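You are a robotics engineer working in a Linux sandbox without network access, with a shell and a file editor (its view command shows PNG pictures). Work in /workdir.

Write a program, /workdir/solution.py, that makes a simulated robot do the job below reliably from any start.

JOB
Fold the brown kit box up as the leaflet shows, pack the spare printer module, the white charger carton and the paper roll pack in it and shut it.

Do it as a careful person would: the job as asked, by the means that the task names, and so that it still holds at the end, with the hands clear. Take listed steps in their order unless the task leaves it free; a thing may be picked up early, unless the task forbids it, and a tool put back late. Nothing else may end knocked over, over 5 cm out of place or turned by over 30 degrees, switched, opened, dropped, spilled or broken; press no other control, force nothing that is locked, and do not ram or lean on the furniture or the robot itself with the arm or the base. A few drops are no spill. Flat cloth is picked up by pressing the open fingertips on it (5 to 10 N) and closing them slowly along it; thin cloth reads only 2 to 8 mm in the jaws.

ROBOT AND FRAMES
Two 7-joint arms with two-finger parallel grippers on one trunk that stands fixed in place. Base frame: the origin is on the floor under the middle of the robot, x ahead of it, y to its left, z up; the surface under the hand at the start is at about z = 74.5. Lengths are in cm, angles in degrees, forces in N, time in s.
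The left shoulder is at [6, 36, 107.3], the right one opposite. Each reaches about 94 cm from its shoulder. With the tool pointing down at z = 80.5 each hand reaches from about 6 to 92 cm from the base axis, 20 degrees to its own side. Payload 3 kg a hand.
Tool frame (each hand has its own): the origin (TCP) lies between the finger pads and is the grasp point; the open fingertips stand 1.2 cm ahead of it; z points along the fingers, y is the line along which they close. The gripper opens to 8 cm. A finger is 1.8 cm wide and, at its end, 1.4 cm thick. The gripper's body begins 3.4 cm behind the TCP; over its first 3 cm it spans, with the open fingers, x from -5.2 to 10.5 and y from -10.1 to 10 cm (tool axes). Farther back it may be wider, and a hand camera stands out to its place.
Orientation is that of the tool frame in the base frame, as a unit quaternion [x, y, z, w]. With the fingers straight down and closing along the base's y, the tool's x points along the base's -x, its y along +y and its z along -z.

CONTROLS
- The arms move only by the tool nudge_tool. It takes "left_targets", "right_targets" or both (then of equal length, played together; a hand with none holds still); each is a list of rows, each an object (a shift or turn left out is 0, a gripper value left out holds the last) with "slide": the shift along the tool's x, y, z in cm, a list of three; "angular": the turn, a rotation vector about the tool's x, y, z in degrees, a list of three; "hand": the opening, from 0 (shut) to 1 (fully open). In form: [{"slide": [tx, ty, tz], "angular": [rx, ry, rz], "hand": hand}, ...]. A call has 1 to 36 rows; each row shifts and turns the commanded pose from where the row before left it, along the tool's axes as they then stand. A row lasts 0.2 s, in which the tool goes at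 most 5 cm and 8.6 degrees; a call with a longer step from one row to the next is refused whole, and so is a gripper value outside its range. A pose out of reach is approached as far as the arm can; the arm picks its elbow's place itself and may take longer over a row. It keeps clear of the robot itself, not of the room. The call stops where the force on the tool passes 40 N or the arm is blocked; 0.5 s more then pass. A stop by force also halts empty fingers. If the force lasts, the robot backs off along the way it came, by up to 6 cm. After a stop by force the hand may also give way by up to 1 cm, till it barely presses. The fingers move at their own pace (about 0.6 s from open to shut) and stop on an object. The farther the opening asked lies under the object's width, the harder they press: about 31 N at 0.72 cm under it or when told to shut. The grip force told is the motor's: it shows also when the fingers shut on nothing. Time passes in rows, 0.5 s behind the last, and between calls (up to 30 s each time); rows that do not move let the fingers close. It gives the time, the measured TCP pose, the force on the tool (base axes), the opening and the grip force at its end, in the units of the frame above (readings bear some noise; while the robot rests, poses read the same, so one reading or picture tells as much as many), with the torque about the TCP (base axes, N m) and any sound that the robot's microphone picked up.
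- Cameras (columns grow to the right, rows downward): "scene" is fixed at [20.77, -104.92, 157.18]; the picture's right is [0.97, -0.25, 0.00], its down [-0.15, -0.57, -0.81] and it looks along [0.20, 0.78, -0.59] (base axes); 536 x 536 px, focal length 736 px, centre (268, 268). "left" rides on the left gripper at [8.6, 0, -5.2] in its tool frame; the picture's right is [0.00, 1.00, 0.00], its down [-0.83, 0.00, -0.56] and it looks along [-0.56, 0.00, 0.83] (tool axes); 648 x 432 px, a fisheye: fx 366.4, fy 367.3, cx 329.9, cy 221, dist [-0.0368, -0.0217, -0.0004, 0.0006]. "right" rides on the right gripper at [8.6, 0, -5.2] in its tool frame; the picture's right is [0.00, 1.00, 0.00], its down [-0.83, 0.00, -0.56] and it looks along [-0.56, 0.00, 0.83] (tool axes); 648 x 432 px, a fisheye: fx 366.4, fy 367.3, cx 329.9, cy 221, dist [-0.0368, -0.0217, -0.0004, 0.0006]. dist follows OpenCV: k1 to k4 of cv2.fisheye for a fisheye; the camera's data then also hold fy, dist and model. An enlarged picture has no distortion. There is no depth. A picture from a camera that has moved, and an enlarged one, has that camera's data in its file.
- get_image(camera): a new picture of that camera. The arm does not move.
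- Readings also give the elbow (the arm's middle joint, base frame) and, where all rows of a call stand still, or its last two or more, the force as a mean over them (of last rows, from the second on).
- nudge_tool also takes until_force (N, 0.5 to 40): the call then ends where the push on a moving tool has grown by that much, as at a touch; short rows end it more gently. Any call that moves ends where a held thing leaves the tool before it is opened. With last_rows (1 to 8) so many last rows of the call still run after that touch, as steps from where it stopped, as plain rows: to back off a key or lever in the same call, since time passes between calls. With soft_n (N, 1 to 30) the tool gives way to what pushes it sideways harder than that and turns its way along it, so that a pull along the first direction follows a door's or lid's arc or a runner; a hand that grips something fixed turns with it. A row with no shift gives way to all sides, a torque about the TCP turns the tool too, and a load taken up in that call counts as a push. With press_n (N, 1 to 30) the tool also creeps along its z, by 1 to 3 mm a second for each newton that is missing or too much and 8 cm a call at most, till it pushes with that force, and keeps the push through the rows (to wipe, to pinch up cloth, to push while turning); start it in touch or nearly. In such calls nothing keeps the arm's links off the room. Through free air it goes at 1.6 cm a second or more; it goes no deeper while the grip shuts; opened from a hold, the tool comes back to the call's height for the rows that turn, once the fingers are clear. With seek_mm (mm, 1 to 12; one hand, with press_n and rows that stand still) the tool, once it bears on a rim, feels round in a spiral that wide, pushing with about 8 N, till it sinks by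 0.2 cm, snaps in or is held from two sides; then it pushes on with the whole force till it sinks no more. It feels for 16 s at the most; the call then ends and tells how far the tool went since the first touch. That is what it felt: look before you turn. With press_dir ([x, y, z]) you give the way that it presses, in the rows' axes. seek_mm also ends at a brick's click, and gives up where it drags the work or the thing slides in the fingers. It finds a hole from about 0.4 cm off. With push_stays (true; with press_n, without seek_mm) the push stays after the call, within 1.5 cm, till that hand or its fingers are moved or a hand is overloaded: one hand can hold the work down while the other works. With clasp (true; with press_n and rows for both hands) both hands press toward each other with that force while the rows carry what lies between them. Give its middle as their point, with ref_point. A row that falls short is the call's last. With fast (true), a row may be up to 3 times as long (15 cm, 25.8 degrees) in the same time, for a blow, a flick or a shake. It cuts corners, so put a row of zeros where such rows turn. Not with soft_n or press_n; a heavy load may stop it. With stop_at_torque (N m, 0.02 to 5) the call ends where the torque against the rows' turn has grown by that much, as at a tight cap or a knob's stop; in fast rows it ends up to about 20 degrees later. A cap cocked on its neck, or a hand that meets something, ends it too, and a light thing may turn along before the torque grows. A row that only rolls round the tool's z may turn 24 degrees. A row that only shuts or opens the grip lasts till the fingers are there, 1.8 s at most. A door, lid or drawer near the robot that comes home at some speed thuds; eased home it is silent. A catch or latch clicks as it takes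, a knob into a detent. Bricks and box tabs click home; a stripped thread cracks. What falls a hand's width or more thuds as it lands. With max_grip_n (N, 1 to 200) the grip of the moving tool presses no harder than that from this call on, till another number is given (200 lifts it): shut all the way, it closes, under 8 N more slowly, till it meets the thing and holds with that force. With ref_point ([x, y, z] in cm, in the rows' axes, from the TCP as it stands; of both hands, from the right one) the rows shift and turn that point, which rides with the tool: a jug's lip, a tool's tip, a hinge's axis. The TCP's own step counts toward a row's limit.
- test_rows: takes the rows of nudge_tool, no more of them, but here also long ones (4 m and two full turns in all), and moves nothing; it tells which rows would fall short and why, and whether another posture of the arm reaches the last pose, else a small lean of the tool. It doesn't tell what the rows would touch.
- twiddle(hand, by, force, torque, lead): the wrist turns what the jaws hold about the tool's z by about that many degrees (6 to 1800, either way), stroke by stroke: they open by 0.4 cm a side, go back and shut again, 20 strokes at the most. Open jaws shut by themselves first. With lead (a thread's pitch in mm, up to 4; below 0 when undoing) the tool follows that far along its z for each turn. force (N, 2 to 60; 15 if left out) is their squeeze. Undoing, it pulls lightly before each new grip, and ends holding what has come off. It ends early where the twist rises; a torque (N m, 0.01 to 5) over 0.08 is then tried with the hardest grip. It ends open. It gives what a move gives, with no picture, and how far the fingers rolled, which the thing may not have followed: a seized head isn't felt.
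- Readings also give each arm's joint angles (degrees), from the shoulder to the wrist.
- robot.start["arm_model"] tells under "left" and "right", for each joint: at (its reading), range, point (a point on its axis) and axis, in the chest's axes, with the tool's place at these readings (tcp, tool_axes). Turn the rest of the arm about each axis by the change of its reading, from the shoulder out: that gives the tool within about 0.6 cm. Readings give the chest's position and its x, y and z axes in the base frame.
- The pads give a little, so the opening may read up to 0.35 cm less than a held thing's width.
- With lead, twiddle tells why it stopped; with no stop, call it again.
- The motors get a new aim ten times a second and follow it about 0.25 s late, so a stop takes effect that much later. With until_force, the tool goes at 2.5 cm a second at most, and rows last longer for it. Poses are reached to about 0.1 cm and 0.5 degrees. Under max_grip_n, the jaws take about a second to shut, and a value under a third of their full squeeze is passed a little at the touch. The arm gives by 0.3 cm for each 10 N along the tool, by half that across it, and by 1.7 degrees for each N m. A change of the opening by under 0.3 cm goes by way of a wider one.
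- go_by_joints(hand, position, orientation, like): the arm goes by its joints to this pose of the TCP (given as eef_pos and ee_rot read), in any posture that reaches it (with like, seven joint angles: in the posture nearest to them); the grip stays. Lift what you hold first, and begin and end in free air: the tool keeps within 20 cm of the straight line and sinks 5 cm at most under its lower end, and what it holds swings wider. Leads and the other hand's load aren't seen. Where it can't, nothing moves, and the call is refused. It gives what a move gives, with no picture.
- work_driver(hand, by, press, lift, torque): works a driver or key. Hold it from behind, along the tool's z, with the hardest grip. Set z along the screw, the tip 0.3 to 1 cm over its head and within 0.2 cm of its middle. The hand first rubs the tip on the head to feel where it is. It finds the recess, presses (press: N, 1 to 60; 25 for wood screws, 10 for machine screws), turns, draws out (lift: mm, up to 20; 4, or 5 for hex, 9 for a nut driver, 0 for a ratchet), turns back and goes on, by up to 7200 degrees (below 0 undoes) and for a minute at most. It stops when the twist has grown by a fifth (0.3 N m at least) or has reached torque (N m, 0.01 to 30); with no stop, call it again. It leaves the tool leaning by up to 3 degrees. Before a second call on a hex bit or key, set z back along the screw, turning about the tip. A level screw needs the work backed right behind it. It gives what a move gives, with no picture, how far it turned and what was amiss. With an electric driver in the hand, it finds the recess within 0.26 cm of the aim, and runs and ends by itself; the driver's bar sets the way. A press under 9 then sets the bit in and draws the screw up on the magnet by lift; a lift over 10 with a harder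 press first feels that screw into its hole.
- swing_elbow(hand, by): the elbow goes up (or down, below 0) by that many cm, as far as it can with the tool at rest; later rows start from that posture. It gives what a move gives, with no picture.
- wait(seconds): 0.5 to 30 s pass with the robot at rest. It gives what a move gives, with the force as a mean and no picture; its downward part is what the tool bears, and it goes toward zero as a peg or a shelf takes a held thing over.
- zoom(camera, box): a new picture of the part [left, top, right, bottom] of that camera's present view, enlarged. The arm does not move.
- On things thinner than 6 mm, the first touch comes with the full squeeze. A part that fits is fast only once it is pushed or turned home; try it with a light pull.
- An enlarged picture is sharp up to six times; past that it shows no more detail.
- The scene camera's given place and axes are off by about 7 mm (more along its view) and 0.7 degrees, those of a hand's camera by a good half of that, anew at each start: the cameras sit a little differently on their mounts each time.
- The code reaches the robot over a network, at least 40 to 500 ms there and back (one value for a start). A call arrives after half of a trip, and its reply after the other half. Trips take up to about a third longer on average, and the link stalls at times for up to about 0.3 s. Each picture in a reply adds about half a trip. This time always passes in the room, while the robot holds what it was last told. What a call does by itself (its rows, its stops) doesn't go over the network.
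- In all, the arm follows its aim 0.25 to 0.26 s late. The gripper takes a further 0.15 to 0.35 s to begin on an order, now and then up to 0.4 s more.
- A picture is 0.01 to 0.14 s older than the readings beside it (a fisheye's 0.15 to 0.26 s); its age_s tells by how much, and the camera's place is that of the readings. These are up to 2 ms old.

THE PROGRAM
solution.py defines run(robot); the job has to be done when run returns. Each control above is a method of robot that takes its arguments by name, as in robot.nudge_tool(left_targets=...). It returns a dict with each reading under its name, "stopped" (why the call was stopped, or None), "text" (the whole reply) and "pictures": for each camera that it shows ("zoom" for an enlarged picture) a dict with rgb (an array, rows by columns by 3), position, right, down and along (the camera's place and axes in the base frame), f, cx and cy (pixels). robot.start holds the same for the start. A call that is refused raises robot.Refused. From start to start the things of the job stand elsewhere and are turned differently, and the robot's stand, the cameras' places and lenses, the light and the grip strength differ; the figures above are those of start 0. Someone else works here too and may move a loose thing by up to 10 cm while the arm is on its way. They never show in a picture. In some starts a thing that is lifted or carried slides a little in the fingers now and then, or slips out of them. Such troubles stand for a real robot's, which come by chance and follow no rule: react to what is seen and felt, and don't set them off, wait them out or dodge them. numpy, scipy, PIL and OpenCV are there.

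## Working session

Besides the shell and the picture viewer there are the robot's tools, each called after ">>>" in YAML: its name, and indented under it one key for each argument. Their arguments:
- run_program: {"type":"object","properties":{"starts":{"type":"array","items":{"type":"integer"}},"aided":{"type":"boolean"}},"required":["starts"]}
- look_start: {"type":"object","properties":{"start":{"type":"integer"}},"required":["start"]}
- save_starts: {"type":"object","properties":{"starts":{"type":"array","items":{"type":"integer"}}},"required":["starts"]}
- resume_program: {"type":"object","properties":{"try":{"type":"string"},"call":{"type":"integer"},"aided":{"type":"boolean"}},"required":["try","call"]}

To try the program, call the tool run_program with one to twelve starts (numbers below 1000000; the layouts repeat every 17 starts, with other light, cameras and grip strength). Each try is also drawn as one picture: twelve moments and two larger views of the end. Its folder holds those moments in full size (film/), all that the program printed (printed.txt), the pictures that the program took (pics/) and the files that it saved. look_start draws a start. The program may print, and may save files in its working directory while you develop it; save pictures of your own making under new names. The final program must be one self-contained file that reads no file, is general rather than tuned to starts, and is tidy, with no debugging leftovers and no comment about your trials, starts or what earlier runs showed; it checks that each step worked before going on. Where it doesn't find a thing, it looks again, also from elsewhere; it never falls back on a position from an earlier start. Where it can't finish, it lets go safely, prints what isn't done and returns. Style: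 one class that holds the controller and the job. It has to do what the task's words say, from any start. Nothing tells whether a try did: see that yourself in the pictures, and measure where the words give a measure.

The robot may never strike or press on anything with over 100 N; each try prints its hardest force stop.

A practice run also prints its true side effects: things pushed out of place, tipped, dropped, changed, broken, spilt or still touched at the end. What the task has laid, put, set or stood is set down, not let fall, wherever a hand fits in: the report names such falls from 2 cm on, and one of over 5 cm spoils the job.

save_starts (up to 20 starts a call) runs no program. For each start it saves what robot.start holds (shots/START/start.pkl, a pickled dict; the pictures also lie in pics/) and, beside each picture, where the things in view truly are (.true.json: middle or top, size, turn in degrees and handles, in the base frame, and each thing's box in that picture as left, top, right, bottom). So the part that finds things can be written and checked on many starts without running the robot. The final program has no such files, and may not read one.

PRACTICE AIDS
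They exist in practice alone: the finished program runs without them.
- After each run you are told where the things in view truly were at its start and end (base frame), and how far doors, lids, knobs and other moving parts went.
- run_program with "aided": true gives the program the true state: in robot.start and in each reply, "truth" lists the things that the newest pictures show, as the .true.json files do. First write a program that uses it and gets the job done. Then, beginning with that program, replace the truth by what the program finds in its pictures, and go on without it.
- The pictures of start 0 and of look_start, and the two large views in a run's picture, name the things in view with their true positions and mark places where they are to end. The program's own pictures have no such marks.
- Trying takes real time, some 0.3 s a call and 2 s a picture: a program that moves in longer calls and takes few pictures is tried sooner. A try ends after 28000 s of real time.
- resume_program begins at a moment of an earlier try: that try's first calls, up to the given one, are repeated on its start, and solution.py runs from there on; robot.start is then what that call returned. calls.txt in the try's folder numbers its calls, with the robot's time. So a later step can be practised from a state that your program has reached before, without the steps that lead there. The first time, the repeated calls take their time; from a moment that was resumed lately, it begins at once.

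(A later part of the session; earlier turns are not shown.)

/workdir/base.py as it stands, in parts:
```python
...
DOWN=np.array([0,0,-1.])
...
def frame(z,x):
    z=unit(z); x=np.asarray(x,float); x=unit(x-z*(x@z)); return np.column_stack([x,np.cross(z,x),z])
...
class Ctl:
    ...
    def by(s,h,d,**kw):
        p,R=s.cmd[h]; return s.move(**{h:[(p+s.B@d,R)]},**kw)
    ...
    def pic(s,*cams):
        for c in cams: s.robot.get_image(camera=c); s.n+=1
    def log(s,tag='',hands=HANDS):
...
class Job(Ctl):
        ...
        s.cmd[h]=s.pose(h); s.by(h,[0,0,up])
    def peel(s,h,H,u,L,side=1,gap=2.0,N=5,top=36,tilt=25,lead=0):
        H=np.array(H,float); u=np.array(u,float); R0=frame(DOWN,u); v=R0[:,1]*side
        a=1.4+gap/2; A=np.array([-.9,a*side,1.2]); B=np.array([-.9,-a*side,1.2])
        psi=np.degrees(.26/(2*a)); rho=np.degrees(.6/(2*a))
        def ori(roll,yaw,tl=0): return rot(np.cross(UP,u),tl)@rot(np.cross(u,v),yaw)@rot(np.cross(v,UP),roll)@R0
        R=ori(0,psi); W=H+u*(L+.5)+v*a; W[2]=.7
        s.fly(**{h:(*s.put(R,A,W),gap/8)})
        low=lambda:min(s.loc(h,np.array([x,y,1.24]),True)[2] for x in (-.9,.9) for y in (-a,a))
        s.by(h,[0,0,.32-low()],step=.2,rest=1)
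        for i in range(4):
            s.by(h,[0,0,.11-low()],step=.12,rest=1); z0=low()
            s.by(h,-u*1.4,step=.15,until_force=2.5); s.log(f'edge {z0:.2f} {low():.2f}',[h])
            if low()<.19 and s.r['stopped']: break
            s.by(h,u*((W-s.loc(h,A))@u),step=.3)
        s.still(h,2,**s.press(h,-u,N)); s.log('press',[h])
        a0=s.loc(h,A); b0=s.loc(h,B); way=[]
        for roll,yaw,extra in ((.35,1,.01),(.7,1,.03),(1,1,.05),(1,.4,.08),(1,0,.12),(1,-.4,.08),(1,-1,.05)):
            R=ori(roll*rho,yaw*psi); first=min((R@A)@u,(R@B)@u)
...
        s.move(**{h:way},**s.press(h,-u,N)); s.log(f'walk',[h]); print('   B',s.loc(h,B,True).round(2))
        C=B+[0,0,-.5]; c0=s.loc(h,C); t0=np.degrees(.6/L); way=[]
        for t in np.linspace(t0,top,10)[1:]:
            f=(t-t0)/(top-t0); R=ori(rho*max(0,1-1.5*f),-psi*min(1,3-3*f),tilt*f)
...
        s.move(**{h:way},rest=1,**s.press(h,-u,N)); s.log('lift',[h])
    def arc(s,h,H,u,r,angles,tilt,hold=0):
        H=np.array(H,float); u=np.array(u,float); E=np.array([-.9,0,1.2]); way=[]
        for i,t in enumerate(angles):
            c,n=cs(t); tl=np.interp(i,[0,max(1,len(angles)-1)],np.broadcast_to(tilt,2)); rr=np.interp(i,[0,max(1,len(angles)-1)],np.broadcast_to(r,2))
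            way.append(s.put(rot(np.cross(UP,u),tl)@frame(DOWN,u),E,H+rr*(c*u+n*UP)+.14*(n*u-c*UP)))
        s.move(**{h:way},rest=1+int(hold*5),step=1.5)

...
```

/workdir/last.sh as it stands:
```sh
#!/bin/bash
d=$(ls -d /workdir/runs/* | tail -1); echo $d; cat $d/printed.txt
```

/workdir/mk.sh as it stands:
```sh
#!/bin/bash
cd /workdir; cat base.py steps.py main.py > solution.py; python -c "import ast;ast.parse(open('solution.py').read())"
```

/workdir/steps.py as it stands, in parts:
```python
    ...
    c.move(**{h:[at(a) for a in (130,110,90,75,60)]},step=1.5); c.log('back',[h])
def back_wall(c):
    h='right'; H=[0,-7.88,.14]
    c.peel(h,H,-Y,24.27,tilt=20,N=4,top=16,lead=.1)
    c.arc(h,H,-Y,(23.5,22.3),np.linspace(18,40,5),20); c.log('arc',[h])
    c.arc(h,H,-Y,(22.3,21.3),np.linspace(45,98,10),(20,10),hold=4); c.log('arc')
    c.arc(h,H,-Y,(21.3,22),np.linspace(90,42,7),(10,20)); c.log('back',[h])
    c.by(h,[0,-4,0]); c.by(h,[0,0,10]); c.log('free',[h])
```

>>> resume_program:
  try: "039_start0"
  call: 122
  aided: true

```text
start 0: the program ran to its end; ended at 335 s after 25 calls; force stops 0; side effects: kit box front is still touched; kit box inner is still touched; picture: runs/040_start0/film.png
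truly, at the start (base frame, cm): brown kit box middle [42.0, -9.6, 74.6], turned 175.0 degrees; spare printer module middle [67.0, 12.7, 76.1], turned 109.0 degrees; brown kit box inside top [42.0, -9.8, 74.8], turned 175.0 degrees; white charger carton middle [32.3, 21.2, 75.9], turned -143.0 degrees; paper roll pack middle [46.4, 25.8, 76.0], turned 125.0 degrees; leaflet middle [75.0, -16.0, 87.8], turned -83.0 degrees; brown kit box left back ear middle [53.3, -21.1, 74.6], turned to 0.0 degrees (shut 90.0, open 0.0); brown kit box left side middle [54.2, -10.7, 74.6], turned to 0.0 degrees (shut 90.0, open 0.0); brown kit box left lid wing middle [51.4, -31.3, 74.6], turned to 0.0 degrees (shut 90.0, open 0.0); brown kit box back wall middle [41.1, -20.1, 74.6], turned to -0.0 degrees (shut 90.0, open 0.0); brown kit box left front ear middle [55.1, -0.2, 74.6], turned to -0.0 degrees (shut 90.0, open 0.0); marker pen middle [81.8, 22.0, 75.4], turned 160.0 degrees; brown kit box lid middle [40.3, -30.0, 74.6], turned to 0.0 degrees (shut 90.0, open 0.0); brown kit box front wall middle [43.0, 0.8, 74.6], turned to -0.0 degrees (shut 90.0, open 0.0); brown kit box lid flap middle [39.4, -39.4, 74.6], turned to 0.0 degrees (shut 90.0, open 0.0); brown kit box wall top middle [43.2, 3.7, 74.6], turned to -0.0 degrees (shut 90.0, open 0.0)
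truly, at the end (base frame, cm): brown kit box middle [42.5, -15.9, 74.7], turned 172.0 degrees; spare printer module middle [67.0, 12.7, 76.1], turned 109.0 degrees; brown kit box inside top [42.4, -16.1, 74.8], turned 172.0 degrees; white charger carton middle [32.3, 21.2, 75.9], turned -143.0 degrees; paper roll pack middle [46.4, 25.8, 76.0], turned 125.0 degrees; brown kit box inner wall middle [43.4, -8.7, 77.3], turned to 98.2 degrees (shut 90.0, open 0.0); brown kit box front wall middle [43.5, -8.1, 77.2], turned to 89.8 degrees (shut 90.0, open 0.0); brown kit box wall top middle [43.5, -8.4, 79.8], turned to 82.3 degrees (shut 90.0, open 0.0); brown kit box right side middle [32.9, -14.6, 77.3], turned to 90.5 degrees (shut 90.0, open 0.0); brown kit box right back ear middle [34.7, -22.6, 77.2], turned to 87.9 degrees (shut 90.0, open 0.0); brown kit box left side middle [52.0, -17.2, 77.3], turned to 90.0 degrees (shut 90.0, open 0.0); brown kit box back wall middle [41.0, -26.3, 74.7], turned to -1.1 degrees (shut 90.0, open 0.0); brown kit box left back ear middle [48.2, -24.5, 77.3], turned to 86.2 degrees (shut 90.0, open 0.0); brown kit box lid flap middle [38.5, -45.0, 79.2], turned to 1.1 degrees (shut 90.0, open 0.0); brown kit box lid middle [39.7, -35.9, 76.6], turned to 16.2 degrees (shut 90.0, open 0.0); brown kit box right lid wing middle [28.7, -34.7, 76.7], turned to 0.2 degrees (shut 90.0, open 0.0)
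truly, parts that move: brown kit box left back ear turns from 90 (shut) to 0 (open) degrees: 0 at the start, -23.9 to 152.6 on the way, 86.2 at the end; brown kit box left side turns from 90 (shut) to 0 (open) degrees: 0 at the start, 0 to 90.1 on the way, 90 at the end; brown kit box left lid wing turns from 90 (shut) to 0 (open) degrees: 0 at the start, 0 to 0.2 on the way, 0.2 at the end; brown kit box back wall turns from 90 (shut) to 0 (open) degrees: -0 at the start, -1.1 to 8.6 on the way, -1.1 at the end; brown kit box left front ear turns from 90 (shut) to 0 (open) degrees: -0 at the start, -0 to 89.8 on the way, 89.6 at the end; brown kit box lid turns from 90 (shut) to 0 (open) degrees: 0 at the start, 0 to 39.9 on the way, 16.2 at the end; brown kit box front wall turns from 90 (shut) to 0 (open) degrees: -0 at the start, -0 to 90.3 on the way, 89.8 at the end; brown kit box lid flap turns from 90 (shut) to 0 (open) degrees: 0 at the start, 0 to 3.4 on the way, 1.1 at the end
#3 280 pinch l[-5.18  7.63  3.24] F[ 0.5 -1.5  0. ] box[0.  0.  0.2] 172 t0 bw=-1 fw=90 iw=99 lbe=-24 lfe=90 ls=90 rbe=88 rs=91 wt=82 
#6 285 bear l[-5.17  7.58  3.22] F[-5.4  5.1 19.8] r[  5.16 -27.07   7.09] F[-0.2 -0.  -0.1] box[0.  0.  0.2] 172 t0 fw=90 iw=99 lbe=-24 lfe=90 ls=90 rbe=88 rs=91 wt=82 
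#9 297 ear r[ 6.12 -5.3   3.93] F[-0.8  0.2  0.8] box[0.  0.  0.1] 172 t0 fw=90 iw=99 lbe=153 lfe=90 ls=90 rbe=88 rs=90 wt=82 
#10 299 back r[  7.38 -10.82   3.77] F[-0.5  0.3  0. ] box[0.  0.  0.1] 172 t0 fw=90 iw=99 lbe=86 lfe=90 ls=90 rbe=88 rs=90 wt=82 
#15 309 edge 0.16 0.15 r[ -0.29 -33.17   1.4 ] F[ 1.2 -0.2 -0.8] box[ 0.1 -0.1  0.2] 172 t0 fw=90 iw=99 lbe=86 lfe=90 ls=90 rbe=88 rs=90 wt=82 stop
#16 310 press r[ -0.3  -33.15   1.41] F[ 0.6 -2.1  0.1] box[ 0.1 -0.1  0.2] 172 t0 fw=90 iw=99 lbe=86 lfe=90 ls=90 rbe=88 rs=90 wt=82 
#17 312 walk r[  0.01 -33.09   1.62] F[ 1.  -4.5 -0.3] box[ 0.1 -0.1  0.2] 172 t0 fw=90 iw=99 lbe=86 lfe=90 ls=90 l=1 rbe=88 rs=90 wt=82 
   B [  2.19 -32.08   0.13]
#18 315 lift r[ -0.17 -32.49   6.87] F[-0.  -1.3 -0.1] box[ 0.1 -0.1  0.2] 172 t1 bw=8 fw=90 iw=99 lbe=86 lfe=90 ls=90 l=8 lf=1 rbe=88 rs=90 wt=82 
#19 318 arc r[ -0.17 -26.62  15.58] F[-0.  -1.9  1.2] box[ 0.1 -0.1  0.1] 172 t0 bw=9 fw=90 iw=99 lbe=86 lfe=90 ls=90 l=40 lf=3 rbe=88 rs=90 wt=82 
#21 327 arc l[-4.98  7.49  3.11] F[-2.1  1.7 21.2] r[-0.25 -6.32 22.63] F[-0.1  0.1  0. ] box[ 0.1 -0.1  0.2] 172 t0 bw=-1 fw=90 iw=98 lbe=86 lfe=90 ls=90 l=16 lf=1 rbe=88 rs=90 wt=82 
#22 332 back r[ -0.23 -25.85  15.93] F[-0.5 -0.7 -0.8] box[ 0.1 -0.1  0.2] 172 t0 bw=-1 fw=90 iw=98 lbe=86 lfe=90 ls=90 l=16 lf=1 rbe=88 rs=90 wt=82 
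#24 335 free r[ -0.26 -30.07  25.9 ] F[-0.4  0.6  0.3] ERR0.6,0 box[ 0.2 -0.1  0.2] 172 t0 bw=-1 fw=90 iw=98 lbe=86 lfe=90 ls=90 l=16 lf=1 rbe=88 rs=90 wt=82
```

```bash
cd /workdir && ./last.sh | cut -c1-220 | head -8
```

```text
/workdir/runs/040_start0
#3 280 pinch l[-5.18  7.63  3.24] F[ 0.5 -1.5  0. ] box[0.  0.  0.2] 172 t0 bw=-1 fw=90 iw=99 lbe=-24 lfe=90 ls=90 rbe=88 rs=91 wt=82 
#6 285 bear l[-5.17  7.58  3.22] F[-5.4  5.1 19.8] r[  5.16 -27.07   7.09] F[-0.2 -0.  -0.1] box[0.  0.  0.2] 172 t0 fw=90 iw=99 lbe=-24 lfe=90 ls=90 rbe=88 rs=91 wt=82 
#9 297 ear r[ 6.12 -5.3   3.93] F[-0.8  0.2  0.8] box[0.  0.  0.1] 172 t0 fw=90 iw=99 lbe=153 lfe=90 ls=90 rbe=88 rs=90 wt=82 
#10 299 back r[  7.38 -10.82   3.77] F[-0.5  0.3  0. ] box[0.  0.  0.1] 172 t0 fw=90 iw=99 lbe=86 lfe=90 ls=90 rbe=88 rs=90 wt=82 
#15 309 edge 0.16 0.15 r[ -0.29 -33.17   1.4 ] F[ 1.2 -0.2 -0.8] box[ 0.1 -0.1  0.2] 172 t0 fw=90 iw=99 lbe=86 lfe=90 ls=90 rbe=88 rs=90 wt=82 stop
#16 310 press r[ -0.3  -33.15   1.41] F[ 0.6 -2.1  0.1] box[ 0.1 -0.1  0.2] 172 t0 fw=90 iw=99 lbe=86 lfe=90 ls=90 rbe=88 rs=90 wt=82 
#17 312 walk r[  0.01 -33.09   1.62] F[ 1.  -4.5 -0.3] box[ 0.1 -0.1  0.2] 172 t0 fw=90 iw=99 lbe=86 lfe=90 ls=90 l=1 rbe=88 rs=90 wt=82 
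```

```bash
cd /workdir
python - <<'E'
s=open('base.py').read()
s=s.replace("tilt=25,lead=0):","tilt=25,lead=0,cam=1):").replace("R0=frame(DOWN,u); v=R0[:,1]*side","R0=frame(DOWN,u*cam); v=R0[:,1]*side")
s=s.replace("A=np.array([-.9,a*side,1.2]); B=np.array([-.9,-a*side,1.2])","A=np.array([-.9*cam,a*side,1.2]); B=np.array([-.9*cam,-a*side,1.2])")
s=s.replace("def arc(s,h,H,u,r,angles,tilt,hold=0):","def arc(s,h,H,u,r,angles,tilt,hold=0,cam=1):").replace("E=np.array([-.9,0,1.2]); way=[]","E=np.array([-.9*cam,0,1.2]); way=[]").replace("@frame(DOWN,u),E,H+rr","@frame(DOWN,u*cam),E,H+rr")
open('base.py','w').write(s)
s=open('steps.py').read()
a=s.index('def back_wall')
s=s[:a]+'''def back_wall(c):
    h='right'; H=[3.5,-7.88,.14]
    c.peel(h,H,-Y,24.27,tilt=35,N=4,top=16,lead=.1,cam=-1)
    c.arc(h,H,-Y,(23.2,22),np.linspace(18,30,3),40,cam=-1); c.log('arc',[h])
    c.arc(h,H,-Y,(21.6,20.8),np.linspace(35,50,3),(40,38),cam=-1); c.log('arc',[h])
    c.arc(h,H,-Y,20.8,np.linspace(55,70,3),(36,30),cam=-1); c.log('arc',[h])
    c.arc(h,H,-Y,20.8,np.linspace(78,104,5),(28,20),hold=4,cam=-1); c.log('arc')
    c.arc(h,H,-Y,(20.8,21.5),np.linspace(95,45,7),(20,35),cam=-1); c.log('back',[h])
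    c.by(h,[0,-4,0]); c.by(h,[0,0,12]); c.log('free',[h])
'''
open('steps.py','w').write(s)
E
cat > main.py <<'E'
def main(c):
    back_wall(c)
    c.pic('scene')
E
./mk.sh
```

```text
(no output)
```

>>> resume_program:
  try: "040_start0"
  call: 132
  aided: true

```text
start 0: the program ran to its end; ended at 338 s after 16 calls; force stops 0; side effects: kit box front is still touched; kit box inner is still touched; picture: runs/041_start0/film.png
truly, at the start (base frame, cm): brown kit box middle [42.0, -9.6, 74.6], turned 175.0 degrees; spare printer module middle [67.0, 12.7, 76.1], turned 109.0 degrees; brown kit box inside top [42.0, -9.8, 74.8], turned 175.0 degrees; white charger carton middle [32.3, 21.2, 75.9], turned -143.0 degrees; paper roll pack middle [46.4, 25.8, 76.0], turned 125.0 degrees; leaflet middle [75.0, -16.0, 87.8], turned -83.0 degrees; brown kit box left back ear middle [53.3, -21.1, 74.6], turned to 0.0 degrees (shut 90.0, open 0.0); brown kit box left side middle [54.2, -10.7, 74.6], turned to 0.0 degrees (shut 90.0, open 0.0); brown kit box left lid wing middle [51.4, -31.3, 74.6], turned to 0.0 degrees (shut 90.0, open 0.0); brown kit box back wall middle [41.1, -20.1, 74.6], turned to -0.0 degrees (shut 90.0, open 0.0); brown kit box left front ear middle [55.1, -0.2, 74.6], turned to -0.0 degrees (shut 90.0, open 0.0); marker pen middle [81.8, 22.0, 75.4], turned 160.0 degrees; brown kit box lid middle [40.3, -30.0, 74.6], turned to 0.0 degrees (shut 90.0, open 0.0); brown kit box front wall middle [43.0, 0.8, 74.6], turned to -0.0 degrees (shut 90.0, open 0.0); brown kit box lid flap middle [39.4, -39.4, 74.6], turned to 0.0 degrees (shut 90.0, open 0.0); brown kit box wall top middle [43.2, 3.7, 74.6], turned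 to -0.0 degrees (shut 90.0, open 0.0)
truly, at the end (base frame, cm): brown kit box middle [42.5, -15.9, 74.7], turned 172.0 degrees; spare printer module middle [67.0, 12.7, 76.1], turned 109.0 degrees; brown kit box inside top [42.4, -16.1, 74.8], turned 172.0 degrees; white charger carton middle [32.3, 21.2, 75.9], turned -143.0 degrees; paper roll pack middle [46.4, 25.8, 76.0], turned 125.0 degrees; brown kit box right front ear middle [36.8, -7.5, 77.2], turned to 89.6 degrees (shut 90.0, open 0.0); brown kit box inner wall middle [43.4, -8.7, 77.3], turned to 98.3 degrees (shut 90.0, open 0.0); brown kit box front wall middle [43.5, -8.1, 77.2], turned to 89.6 degrees (shut 90.0, open 0.0); brown kit box wall top middle [43.5, -8.4, 79.8], turned to 82.2 degrees (shut 90.0, open 0.0); brown kit box right side middle [32.9, -14.6, 77.2], turned to 90.5 degrees (shut 90.0, open 0.0); brown kit box left front ear middle [50.1, -9.3, 77.2], turned to 89.6 degrees (shut 90.0, open 0.0); brown kit box right back ear middle [34.7, -22.6, 77.2], turned to 88.0 degrees (shut 90.0, open 0.0); brown kit box left side middle [52.0, -17.2, 77.2], turned to 90.0 degrees (shut 90.0, open 0.0); brown kit box back wall middle [41.1, -26.3, 74.7], turned to -0.3 degrees (shut 90.0, open 0.0); brown kit box left back ear middle [48.2, -24.5, 77.2], turned to 86.3 degrees (shut 90.0, open 0.0); brown kit box lid flap middle [38.4, -45.6, 74.7], turned to 0.8 degrees (shut 90.0, open 0.0)
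truly, parts that move: brown kit box left back ear turns from 90 (shut) to 0 (open) degrees: 0 at the start, -23.9 to 152.6 on the way, 86.3 at the end; brown kit box left side turns from 90 (shut) to 0 (open) degrees: 0 at the start, 0 to 90.1 on the way, 90 at the end; brown kit box left lid wing turns from 90 (shut) to 0 (open) degrees: 0 at the start, 0 to 0.2 on the way, 0.2 at the end; brown kit box back wall turns from 90 (shut) to 0 (open) degrees: -0 at the start, -0.7 to -0 on the way, -0.3 at the end; brown kit box left front ear turns from 90 (shut) to 0 (open) degrees: -0 at the start, -0 to 89.6 on the way, 89.6 at the end; brown kit box lid turns from 90 (shut) to 0 (open) degrees: 0 at the start, 0 to 0.5 on the way, 0.1 at the end; brown kit box front wall turns from 90 (shut) to 0 (open) degrees: -0 at the start, -0 to 90 on the way, 89.6 at the end; brown kit box lid flap turns from 90 (shut) to 0 (open) degrees: 0 at the start, 0 to 0.8 on the way, 0.8 at the end
#5 312 edge 0.14 -0.01 r[  3.48 -33.09   1.24] F[ 0.6 -1.4  0.3] box[ 0.1 -0.1  0.2] 172 t0 fw=90 iw=99 lbe=86 ls=90 rbe=88 rs=90 stop
#6 313 press r[  3.5  -33.05   1.27] F[ 0.3 -2.6 -0. ] box[ 0.1 -0.1  0.2] 172 t0 fw=90 iw=99 lbe=86 ls=90 rbe=88 rs=90 
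#7 315 walk r[  3.29 -33.11   1.57] F[ 1.4 -4.2  0. ] box[ 0.1 -0.1  0.2] 172 t0 fw=90 iw=99 lbe=86 ls=90 rbe=88 rs=90 
   B [  1.11 -32.1    0.08]
#8 318 lift r[  3.38 -32.86   6.02] F[-0.8  0.3  0.4] box[ 0.1 -0.1  0.2] 172 t0 fw=90 iw=99 lbe=86 ls=90 lf=1 rbe=88 rs=90 
#9 320 arc r[  3.44 -28.84  11.43] F[ 0.1 -0.5  0.2] box[ 0.1 -0.1  0.2] 172 t0 fw=90 iw=99 lbe=86 ls=90 lf=1 rbe=88 rs=90 
#10 322 arc r[  3.53 -23.12  16.37] F[ 0.3 -0.5 -0.4] box[ 0.1 -0.1  0.2] 172 t0 fw=90 iw=98 lbe=86 ls=90 lf=1 rbe=88 rs=90 
#11 324 arc r[  3.48 -16.7   20.52] F[ 0.4 -0.8 -1.2] box[ 0.1 -0.1  0.2] 172 t0 fw=90 iw=98 lbe=86 ls=90 lf=1 rbe=88 rs=90 
#12 331 arc l[-4.96  7.47  3.11] F[-4.   2.2 21.4] r[ 3.44 -4.41 21.42] F[ 0.2 -0.   0.1] box[ 0.1 -0.1  0.2] 172 t0 fw=90 iw=98 lbe=86 ls=90 lf=1 rbe=88 rs=90 
#13 336 back r[  3.31 -24.84  15.75] F[ 0.2  0.6 -0.1] box[ 0.2 -0.1  0.2] 172 t0 fw=90 iw=98 lbe=86 ls=90 lf=1 rbe=88 rs=90 
#15 338 free r[  3.27 -28.7   27.95] F[-0.1 -0.7  0. ] box[ 0.2 -0.1  0.2] 172 t0 fw=90 iw=98 lbe=86 ls=90 lf=1 rbe=88 rs=90
```

```bash
cd /workdir; ls; cat base.py; cat main.py
```

```text
base.py
exp_ears.py
exp_sides.py
kin.py
last.sh
main.py
mk.sh
ortho.py
pics
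runs
shots
solution.py
start0
steps.py
import numpy as np, json, cv2
from scipy.spatial.transform import Rotation as Rot
np.set_printoptions(suppress=True,linewidth=200)
DOWN=np.array([0,0,-1.])
def unit(v):
    v=np.asarray(v,float); return v/np.linalg.norm(v)
def frame(z,x):
    z=unit(z); x=np.asarray(x,float); x=unit(x-z*(x@z)); return np.column_stack([x,np.cross(z,x),z])
def rot(axis,deg): return Rot.from_rotvec(unit(axis)*deg,degrees=True).as_matrix()
def cs(a): return np.cos(np.radians(a)),np.sin(np.radians(a))
HANDS=('left','right')
class Halt(Exception): pass
class Ctl:
    def __init__(s,robot):
        s.robot=robot; s.r=robot.start; s.cmd={h:s.pose(h) for h in HANDS}; s.find(); s.n=0
    def pose(s,h):
        return np.array(s.r[h+'_eef_pos'],float), Rot.from_quat(s.r[h+'_ee_rot']).as_matrix()
    def force(s,h): return np.array(s.r.get(h+'_mean force',s.r[h+'_force']),float)
    def rows(s,p,R,way,step=4.0,turn=8.0):
        out=[]
        for w in way:
            q,Q=np.array(w[0],float),w[1]
            rv=Rot.from_matrix(R.T@Q).as_rotvec(degrees=True)
            n=max(1,int(np.ceil(max(np.linalg.norm(q-p)/step,np.linalg.norm(rv)/turn))))
            for i in range(n):
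                row={'slide':list(R.T@(q-p)/(n-i)),'angular':list(rv/n)}
                if len(w)>2 and w[2] is not None: row['hand']=w[2]
                p=p+(q-p)/(n-i); R=R@Rot.from_rotvec(rv/n,degrees=True).as_matrix()
                out.append((row,p,R))
        return out
    def move(s,step=4.0,turn=8.0,left=None,right=None,rest=0,**kw):
        rows={h:s.rows(*s.cmd[h],w,step,turn) for h,w in (('left',left),('right',right)) if w}
        n=max(len(v) for v in rows.values())+rest
        for v in rows.values(): v+=[({},*v[-1][1:])]*(n-len(v))
        for i in range(0,n,36):
            s.r=s.robot.nudge_tool(**{h+'_targets':[x[0] for x in v[i:i+36]] for h,v in rows.items()},**kw); s.n+=1
            s.note()
            for h,v in rows.items():
                p,R=s.pose(h)
                short=f'{h} hand out of reach' in s.r['text']
                if short or s.r['stopped'] and 'until_force' not in kw: s.cmd[h]=(p,R)
                elif s.r['stopped']:
                    pts=[s.cmd[h]]+[x[1:] for x in v[i:i+36]]
                    best=None
                    for (a,A),(b,Bm) in zip(pts,pts[1:]):
                        t=np.clip((p-a)@(b-a)/max((b-a)@(b-a),1e-9),0,1); q=a+t*(b-a)
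                        if best is None or np.linalg.norm(q-p)<best[0]: best=(np.linalg.norm(q-p),q,A@Rot.from_rotvec(t*Rot.from_matrix(A.T@Bm).as_rotvec()).as_matrix())
                    s.cmd[h]=best[1:]
                else: s.cmd[h]=v[min(n,i+36)-1][1:]
                if 'press_n' in kw:
                    q,Q=s.cmd[h]; d=Q@unit(kw.get('press_dir',[0,0,1]))
                    s.cmd[h]=(q+d*((p-q)@d+kw['press_n']*.025),Q)
            if s.r['stopped'] and 'until_force' not in kw: print('STOP',s.r['stopped']); s.log(); raise Halt
            if 'out of reach' in s.r['text'] and max(np.linalg.norm(s.pose(h)[0]-v[min(n,i+36)-1][1]) for h,v in rows.items())>.6: s.log(); raise Halt
            if s.r['stopped']: break
        return s.r
    def note(s):
        t=s.r['text']; open('texts.txt','a').write(f'--- {s.n}\n{t}\n')
        for l in t.split('\n'):
            if 'out of reach' in l or 'sound' in l or 'heard' in l or 'click' in l: print('  !!',s.n,l[:200])
    def still(s,h,n=3,**kw): return s.move(**{h:[s.cmd[h]]},rest=n-1,**kw)
    def by(s,h,d,**kw):
        p,R=s.cmd[h]; return s.move(**{h:[(p+s.B@d,R)]},**kw)
    def hold(s,h,n=15):
        s.by(h,[0,0,-4],step=.4,until_force=3)
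        s.still(h,6,press_n=n,push_stays=True,press_dir=list(s.cmd[h][1].T@DOWN))
    def cam_pose(s,pos,at,down):
        along=unit(np.array(at)-pos); d=np.array(down,float); d=unit(d-along*(d@along))
        C=np.column_stack([np.cross(d,along),d,along])
        T=np.column_stack([[0,1,0],[-.8272,0,-.562],[-.562,0,.8272]])
        R=Rot.from_matrix(C@T.T).as_matrix()
        return np.array(pos)-R@[8.6,0,-5.2],R
    def find(s):
        t=[t for t in s.r['truth'] if t['name']=='brown kit box'][0]
        a=np.radians(t['yaw']-180); s.B=Rot.from_euler('z',a).as_matrix(); s.o=np.array([*t['centre'][:2],74.5])
    def P(s,x,y,z): return s.o+s.B@[x,y,z]
    def F(s,z,x): return s.B@frame(z,x)
    def pic(s,*cams):
        for c in cams: s.robot.get_image(camera=c); s.n+=1
    def log(s,tag='',hands=HANDS):
        r=s.r; o=[f"#{s.n} {r['time']:.0f}",tag]
        for h in hands:
            p,R=s.pose(h); o.append(f"{h[0]}{np.round(s.B.T@(p-s.o),2)} F{np.round(s.B.T@s.force(h),1)}")
            e=np.linalg.norm(p-s.cmd[h][0]); ea=Rot.from_matrix(R.T@s.cmd[h][1]).magnitude()*57.3
            if e>.6 or ea>3: o.append(f'ERR{e:.1f},{ea:.0f}')
        for t in sorted(r.get('truth',[]),key=lambda t:t['name']):
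            if 'now' in t and abs(t['now'])>.5: o.append(f"{''.join(w[0] for w in t['name'][14:].split())}={t['now']:.0f}")
            if t['name']=='brown kit box': o.append(f"box{np.round(s.B.T@(t['centre']-s.o),1)} {t['yaw']:.0f} t{t['tilt']}")
        print(*o, 'stop' if r['stopped'] else '')
UP=-DOWN; X=np.array([1.,0,0]); Y=np.array([0,1.,0])
class Job(Ctl):
    def put(s,R,pt,w): return (s.P(*(np.array(w,float)-R@pt)),s.B@R)
    def loc(s,h,pt=(0,0,0),meas=False):
        p,R=s.pose(h) if meas else s.cmd[h]
        return s.B.T@(p+R@np.array(pt,float)-s.o)
    def ori(s,h): return s.B.T@s.cmd[h][1]
    def turn_way(s,h,R):
        """intermediate orientations so that the wrist turns the way its range allows"""
        lo=70 if h=='right' else -45
        az=lambda M:(np.degrees(np.arctan2(M[1,0],M[0,0]))-lo)%360+lo
        a,b=az(s.cmd[h][1]),az(R)
        if abs(a-b)<120: return []
        return [frame(DOWN,[*cs((a+b)/2),0])]
    def fly(s,z=16,**goals):
        way={}
        for h,g in goals.items():
            p,R=s.cmd[h]; top=max(74.5+z,p[2],g[0][2]); a=np.array([*p[:2],max(p[2],74.5+z)]); b=np.array([*g[0][:2],max(g[0][2],74.5+z)])
            way[h]=[(a,R)]+[((a+b)/2,M) for M in s.turn_way(h,g[1])]+[(b,g[1],*g[2:]),(g[0]+UP*.7,g[1])]
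        s.move(**way,rest=1)
        for h in goals: s.cmd[h]=s.pose(h)
        s.move(**{h:[g] for h,g in goals.items()},step=.5)
    def press(s,h,d,n): return dict(press_n=n,press_dir=list(s.cmd[h][1].T@s.B@d))
    def pin(s,h,x,y,R,opening=.6,n=22):
        low=np.array([.9*np.sign(R[:,0]@DOWN),0,1.2]); s.fly(**{h:(*s.put(R,low,[x,y,1.2]),opening)})
        s.hold(h,n)
    def unpin(s,h,up=3):
        try: s.by(h,[0,0,.9],step=.3)
        except Halt: pass
        s.cmd[h]=s.pose(h); s.by(h,[0,0,up])
    def peel(s,h,H,u,L,side=1,gap=2.0,N=5,top=36,tilt=25,lead=0,cam=1):
        H=np.array(H,float); u=np.array(u,float); R0=frame(DOWN,u*cam); v=R0[:,1]*side
        a=1.4+gap/2; A=np.array([-.9*cam,a*side,1.2]); B=np.array([-.9*cam,-a*side,1.2])
        psi=np.degrees(.26/(2*a)); rho=np.degrees(.6/(2*a))
        def ori(roll,yaw,tl=0): return rot(np.cross(UP,u),tl)@rot(np.cross(u,v),yaw)@rot(np.cross(v,UP),roll)@R0
        R=ori(0,psi); W=H+u*(L+.5)+v*a; W[2]=.7
        s.fly(**{h:(*s.put(R,A,W),gap/8)})
        low=lambda:min(s.loc(h,np.array([x,y,1.24]),True)[2] for x in (-.9,.9) for y in (-a,a))
        s.by(h,[0,0,.32-low()],step=.2,rest=1)
        for i in range(4):
            s.by(h,[0,0,.11-low()],step=.12,rest=1); z0=low()
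            s.by(h,-u*1.4,step=.15,until_force=2.5); s.log(f'edge {z0:.2f} {low():.2f}',[h])
            if low()<.19 and s.r['stopped']: break
            s.by(h,u*((W-s.loc(h,A))@u),step=.3)
        s.still(h,2,**s.press(h,-u,N)); s.log('press',[h])
        a0=s.loc(h,A); b0=s.loc(h,B); way=[]
        for roll,yaw,extra in ((.35,1,.01),(.7,1,.03),(1,1,.05),(1,.4,.08),(1,0,.12),(1,-.4,.08),(1,-1,.05)):
            R=ori(roll*rho,yaw*psi); first=min((R@A)@u,(R@B)@u)
            way.append(s.put(R,B,b0+u*((a0-b0)@u-extra*5/L-first+(R@B)@u)))
        s.move(**{h:way},**s.press(h,-u,N)); s.log(f'walk',[h]); print('   B',s.loc(h,B,True).round(2))
        C=B+[0,0,-.5]; c0=s.loc(h,C); t0=np.degrees(.6/L); way=[]
        for t in np.linspace(t0,top,10)[1:]:
            f=(t-t0)/(top-t0); R=ori(rho*max(0,1-1.5*f),-psi*min(1,3-3*f),tilt*f)
            way.append(s.put(R,C,c0+L*(u*(cs(t)[0]-cs(t0)[0])+(UP-lead*u)*(cs(t)[1]-cs(t0)[1]))))
        s.move(**{h:way},rest=1,**s.press(h,-u,N)); s.log('lift',[h])
    def arc(s,h,H,u,r,angles,tilt,hold=0,cam=1):
        H=np.array(H,float); u=np.array(u,float); E=np.array([-.9*cam,0,1.2]); way=[]
        for i,t in enumerate(angles):
            c,n=cs(t); tl=np.interp(i,[0,max(1,len(angles)-1)],np.broadcast_to(tilt,2)); rr=np.interp(i,[0,max(1,len(angles)-1)],np.broadcast_to(r,2))
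            way.append(s.put(rot(np.cross(UP,u),tl)@frame(DOWN,u*cam),E,H+rr*(c*u+n*UP)+.14*(n*u-c*UP)))
        s.move(**{h:way},rest=1+int(hold*5),step=1.5)

def run(robot):
    c=Job(robot)
    try: main(c)
    except Halt: print('HALT')
def main(c):
    back_wall(c)
    c.pic('scene')
```

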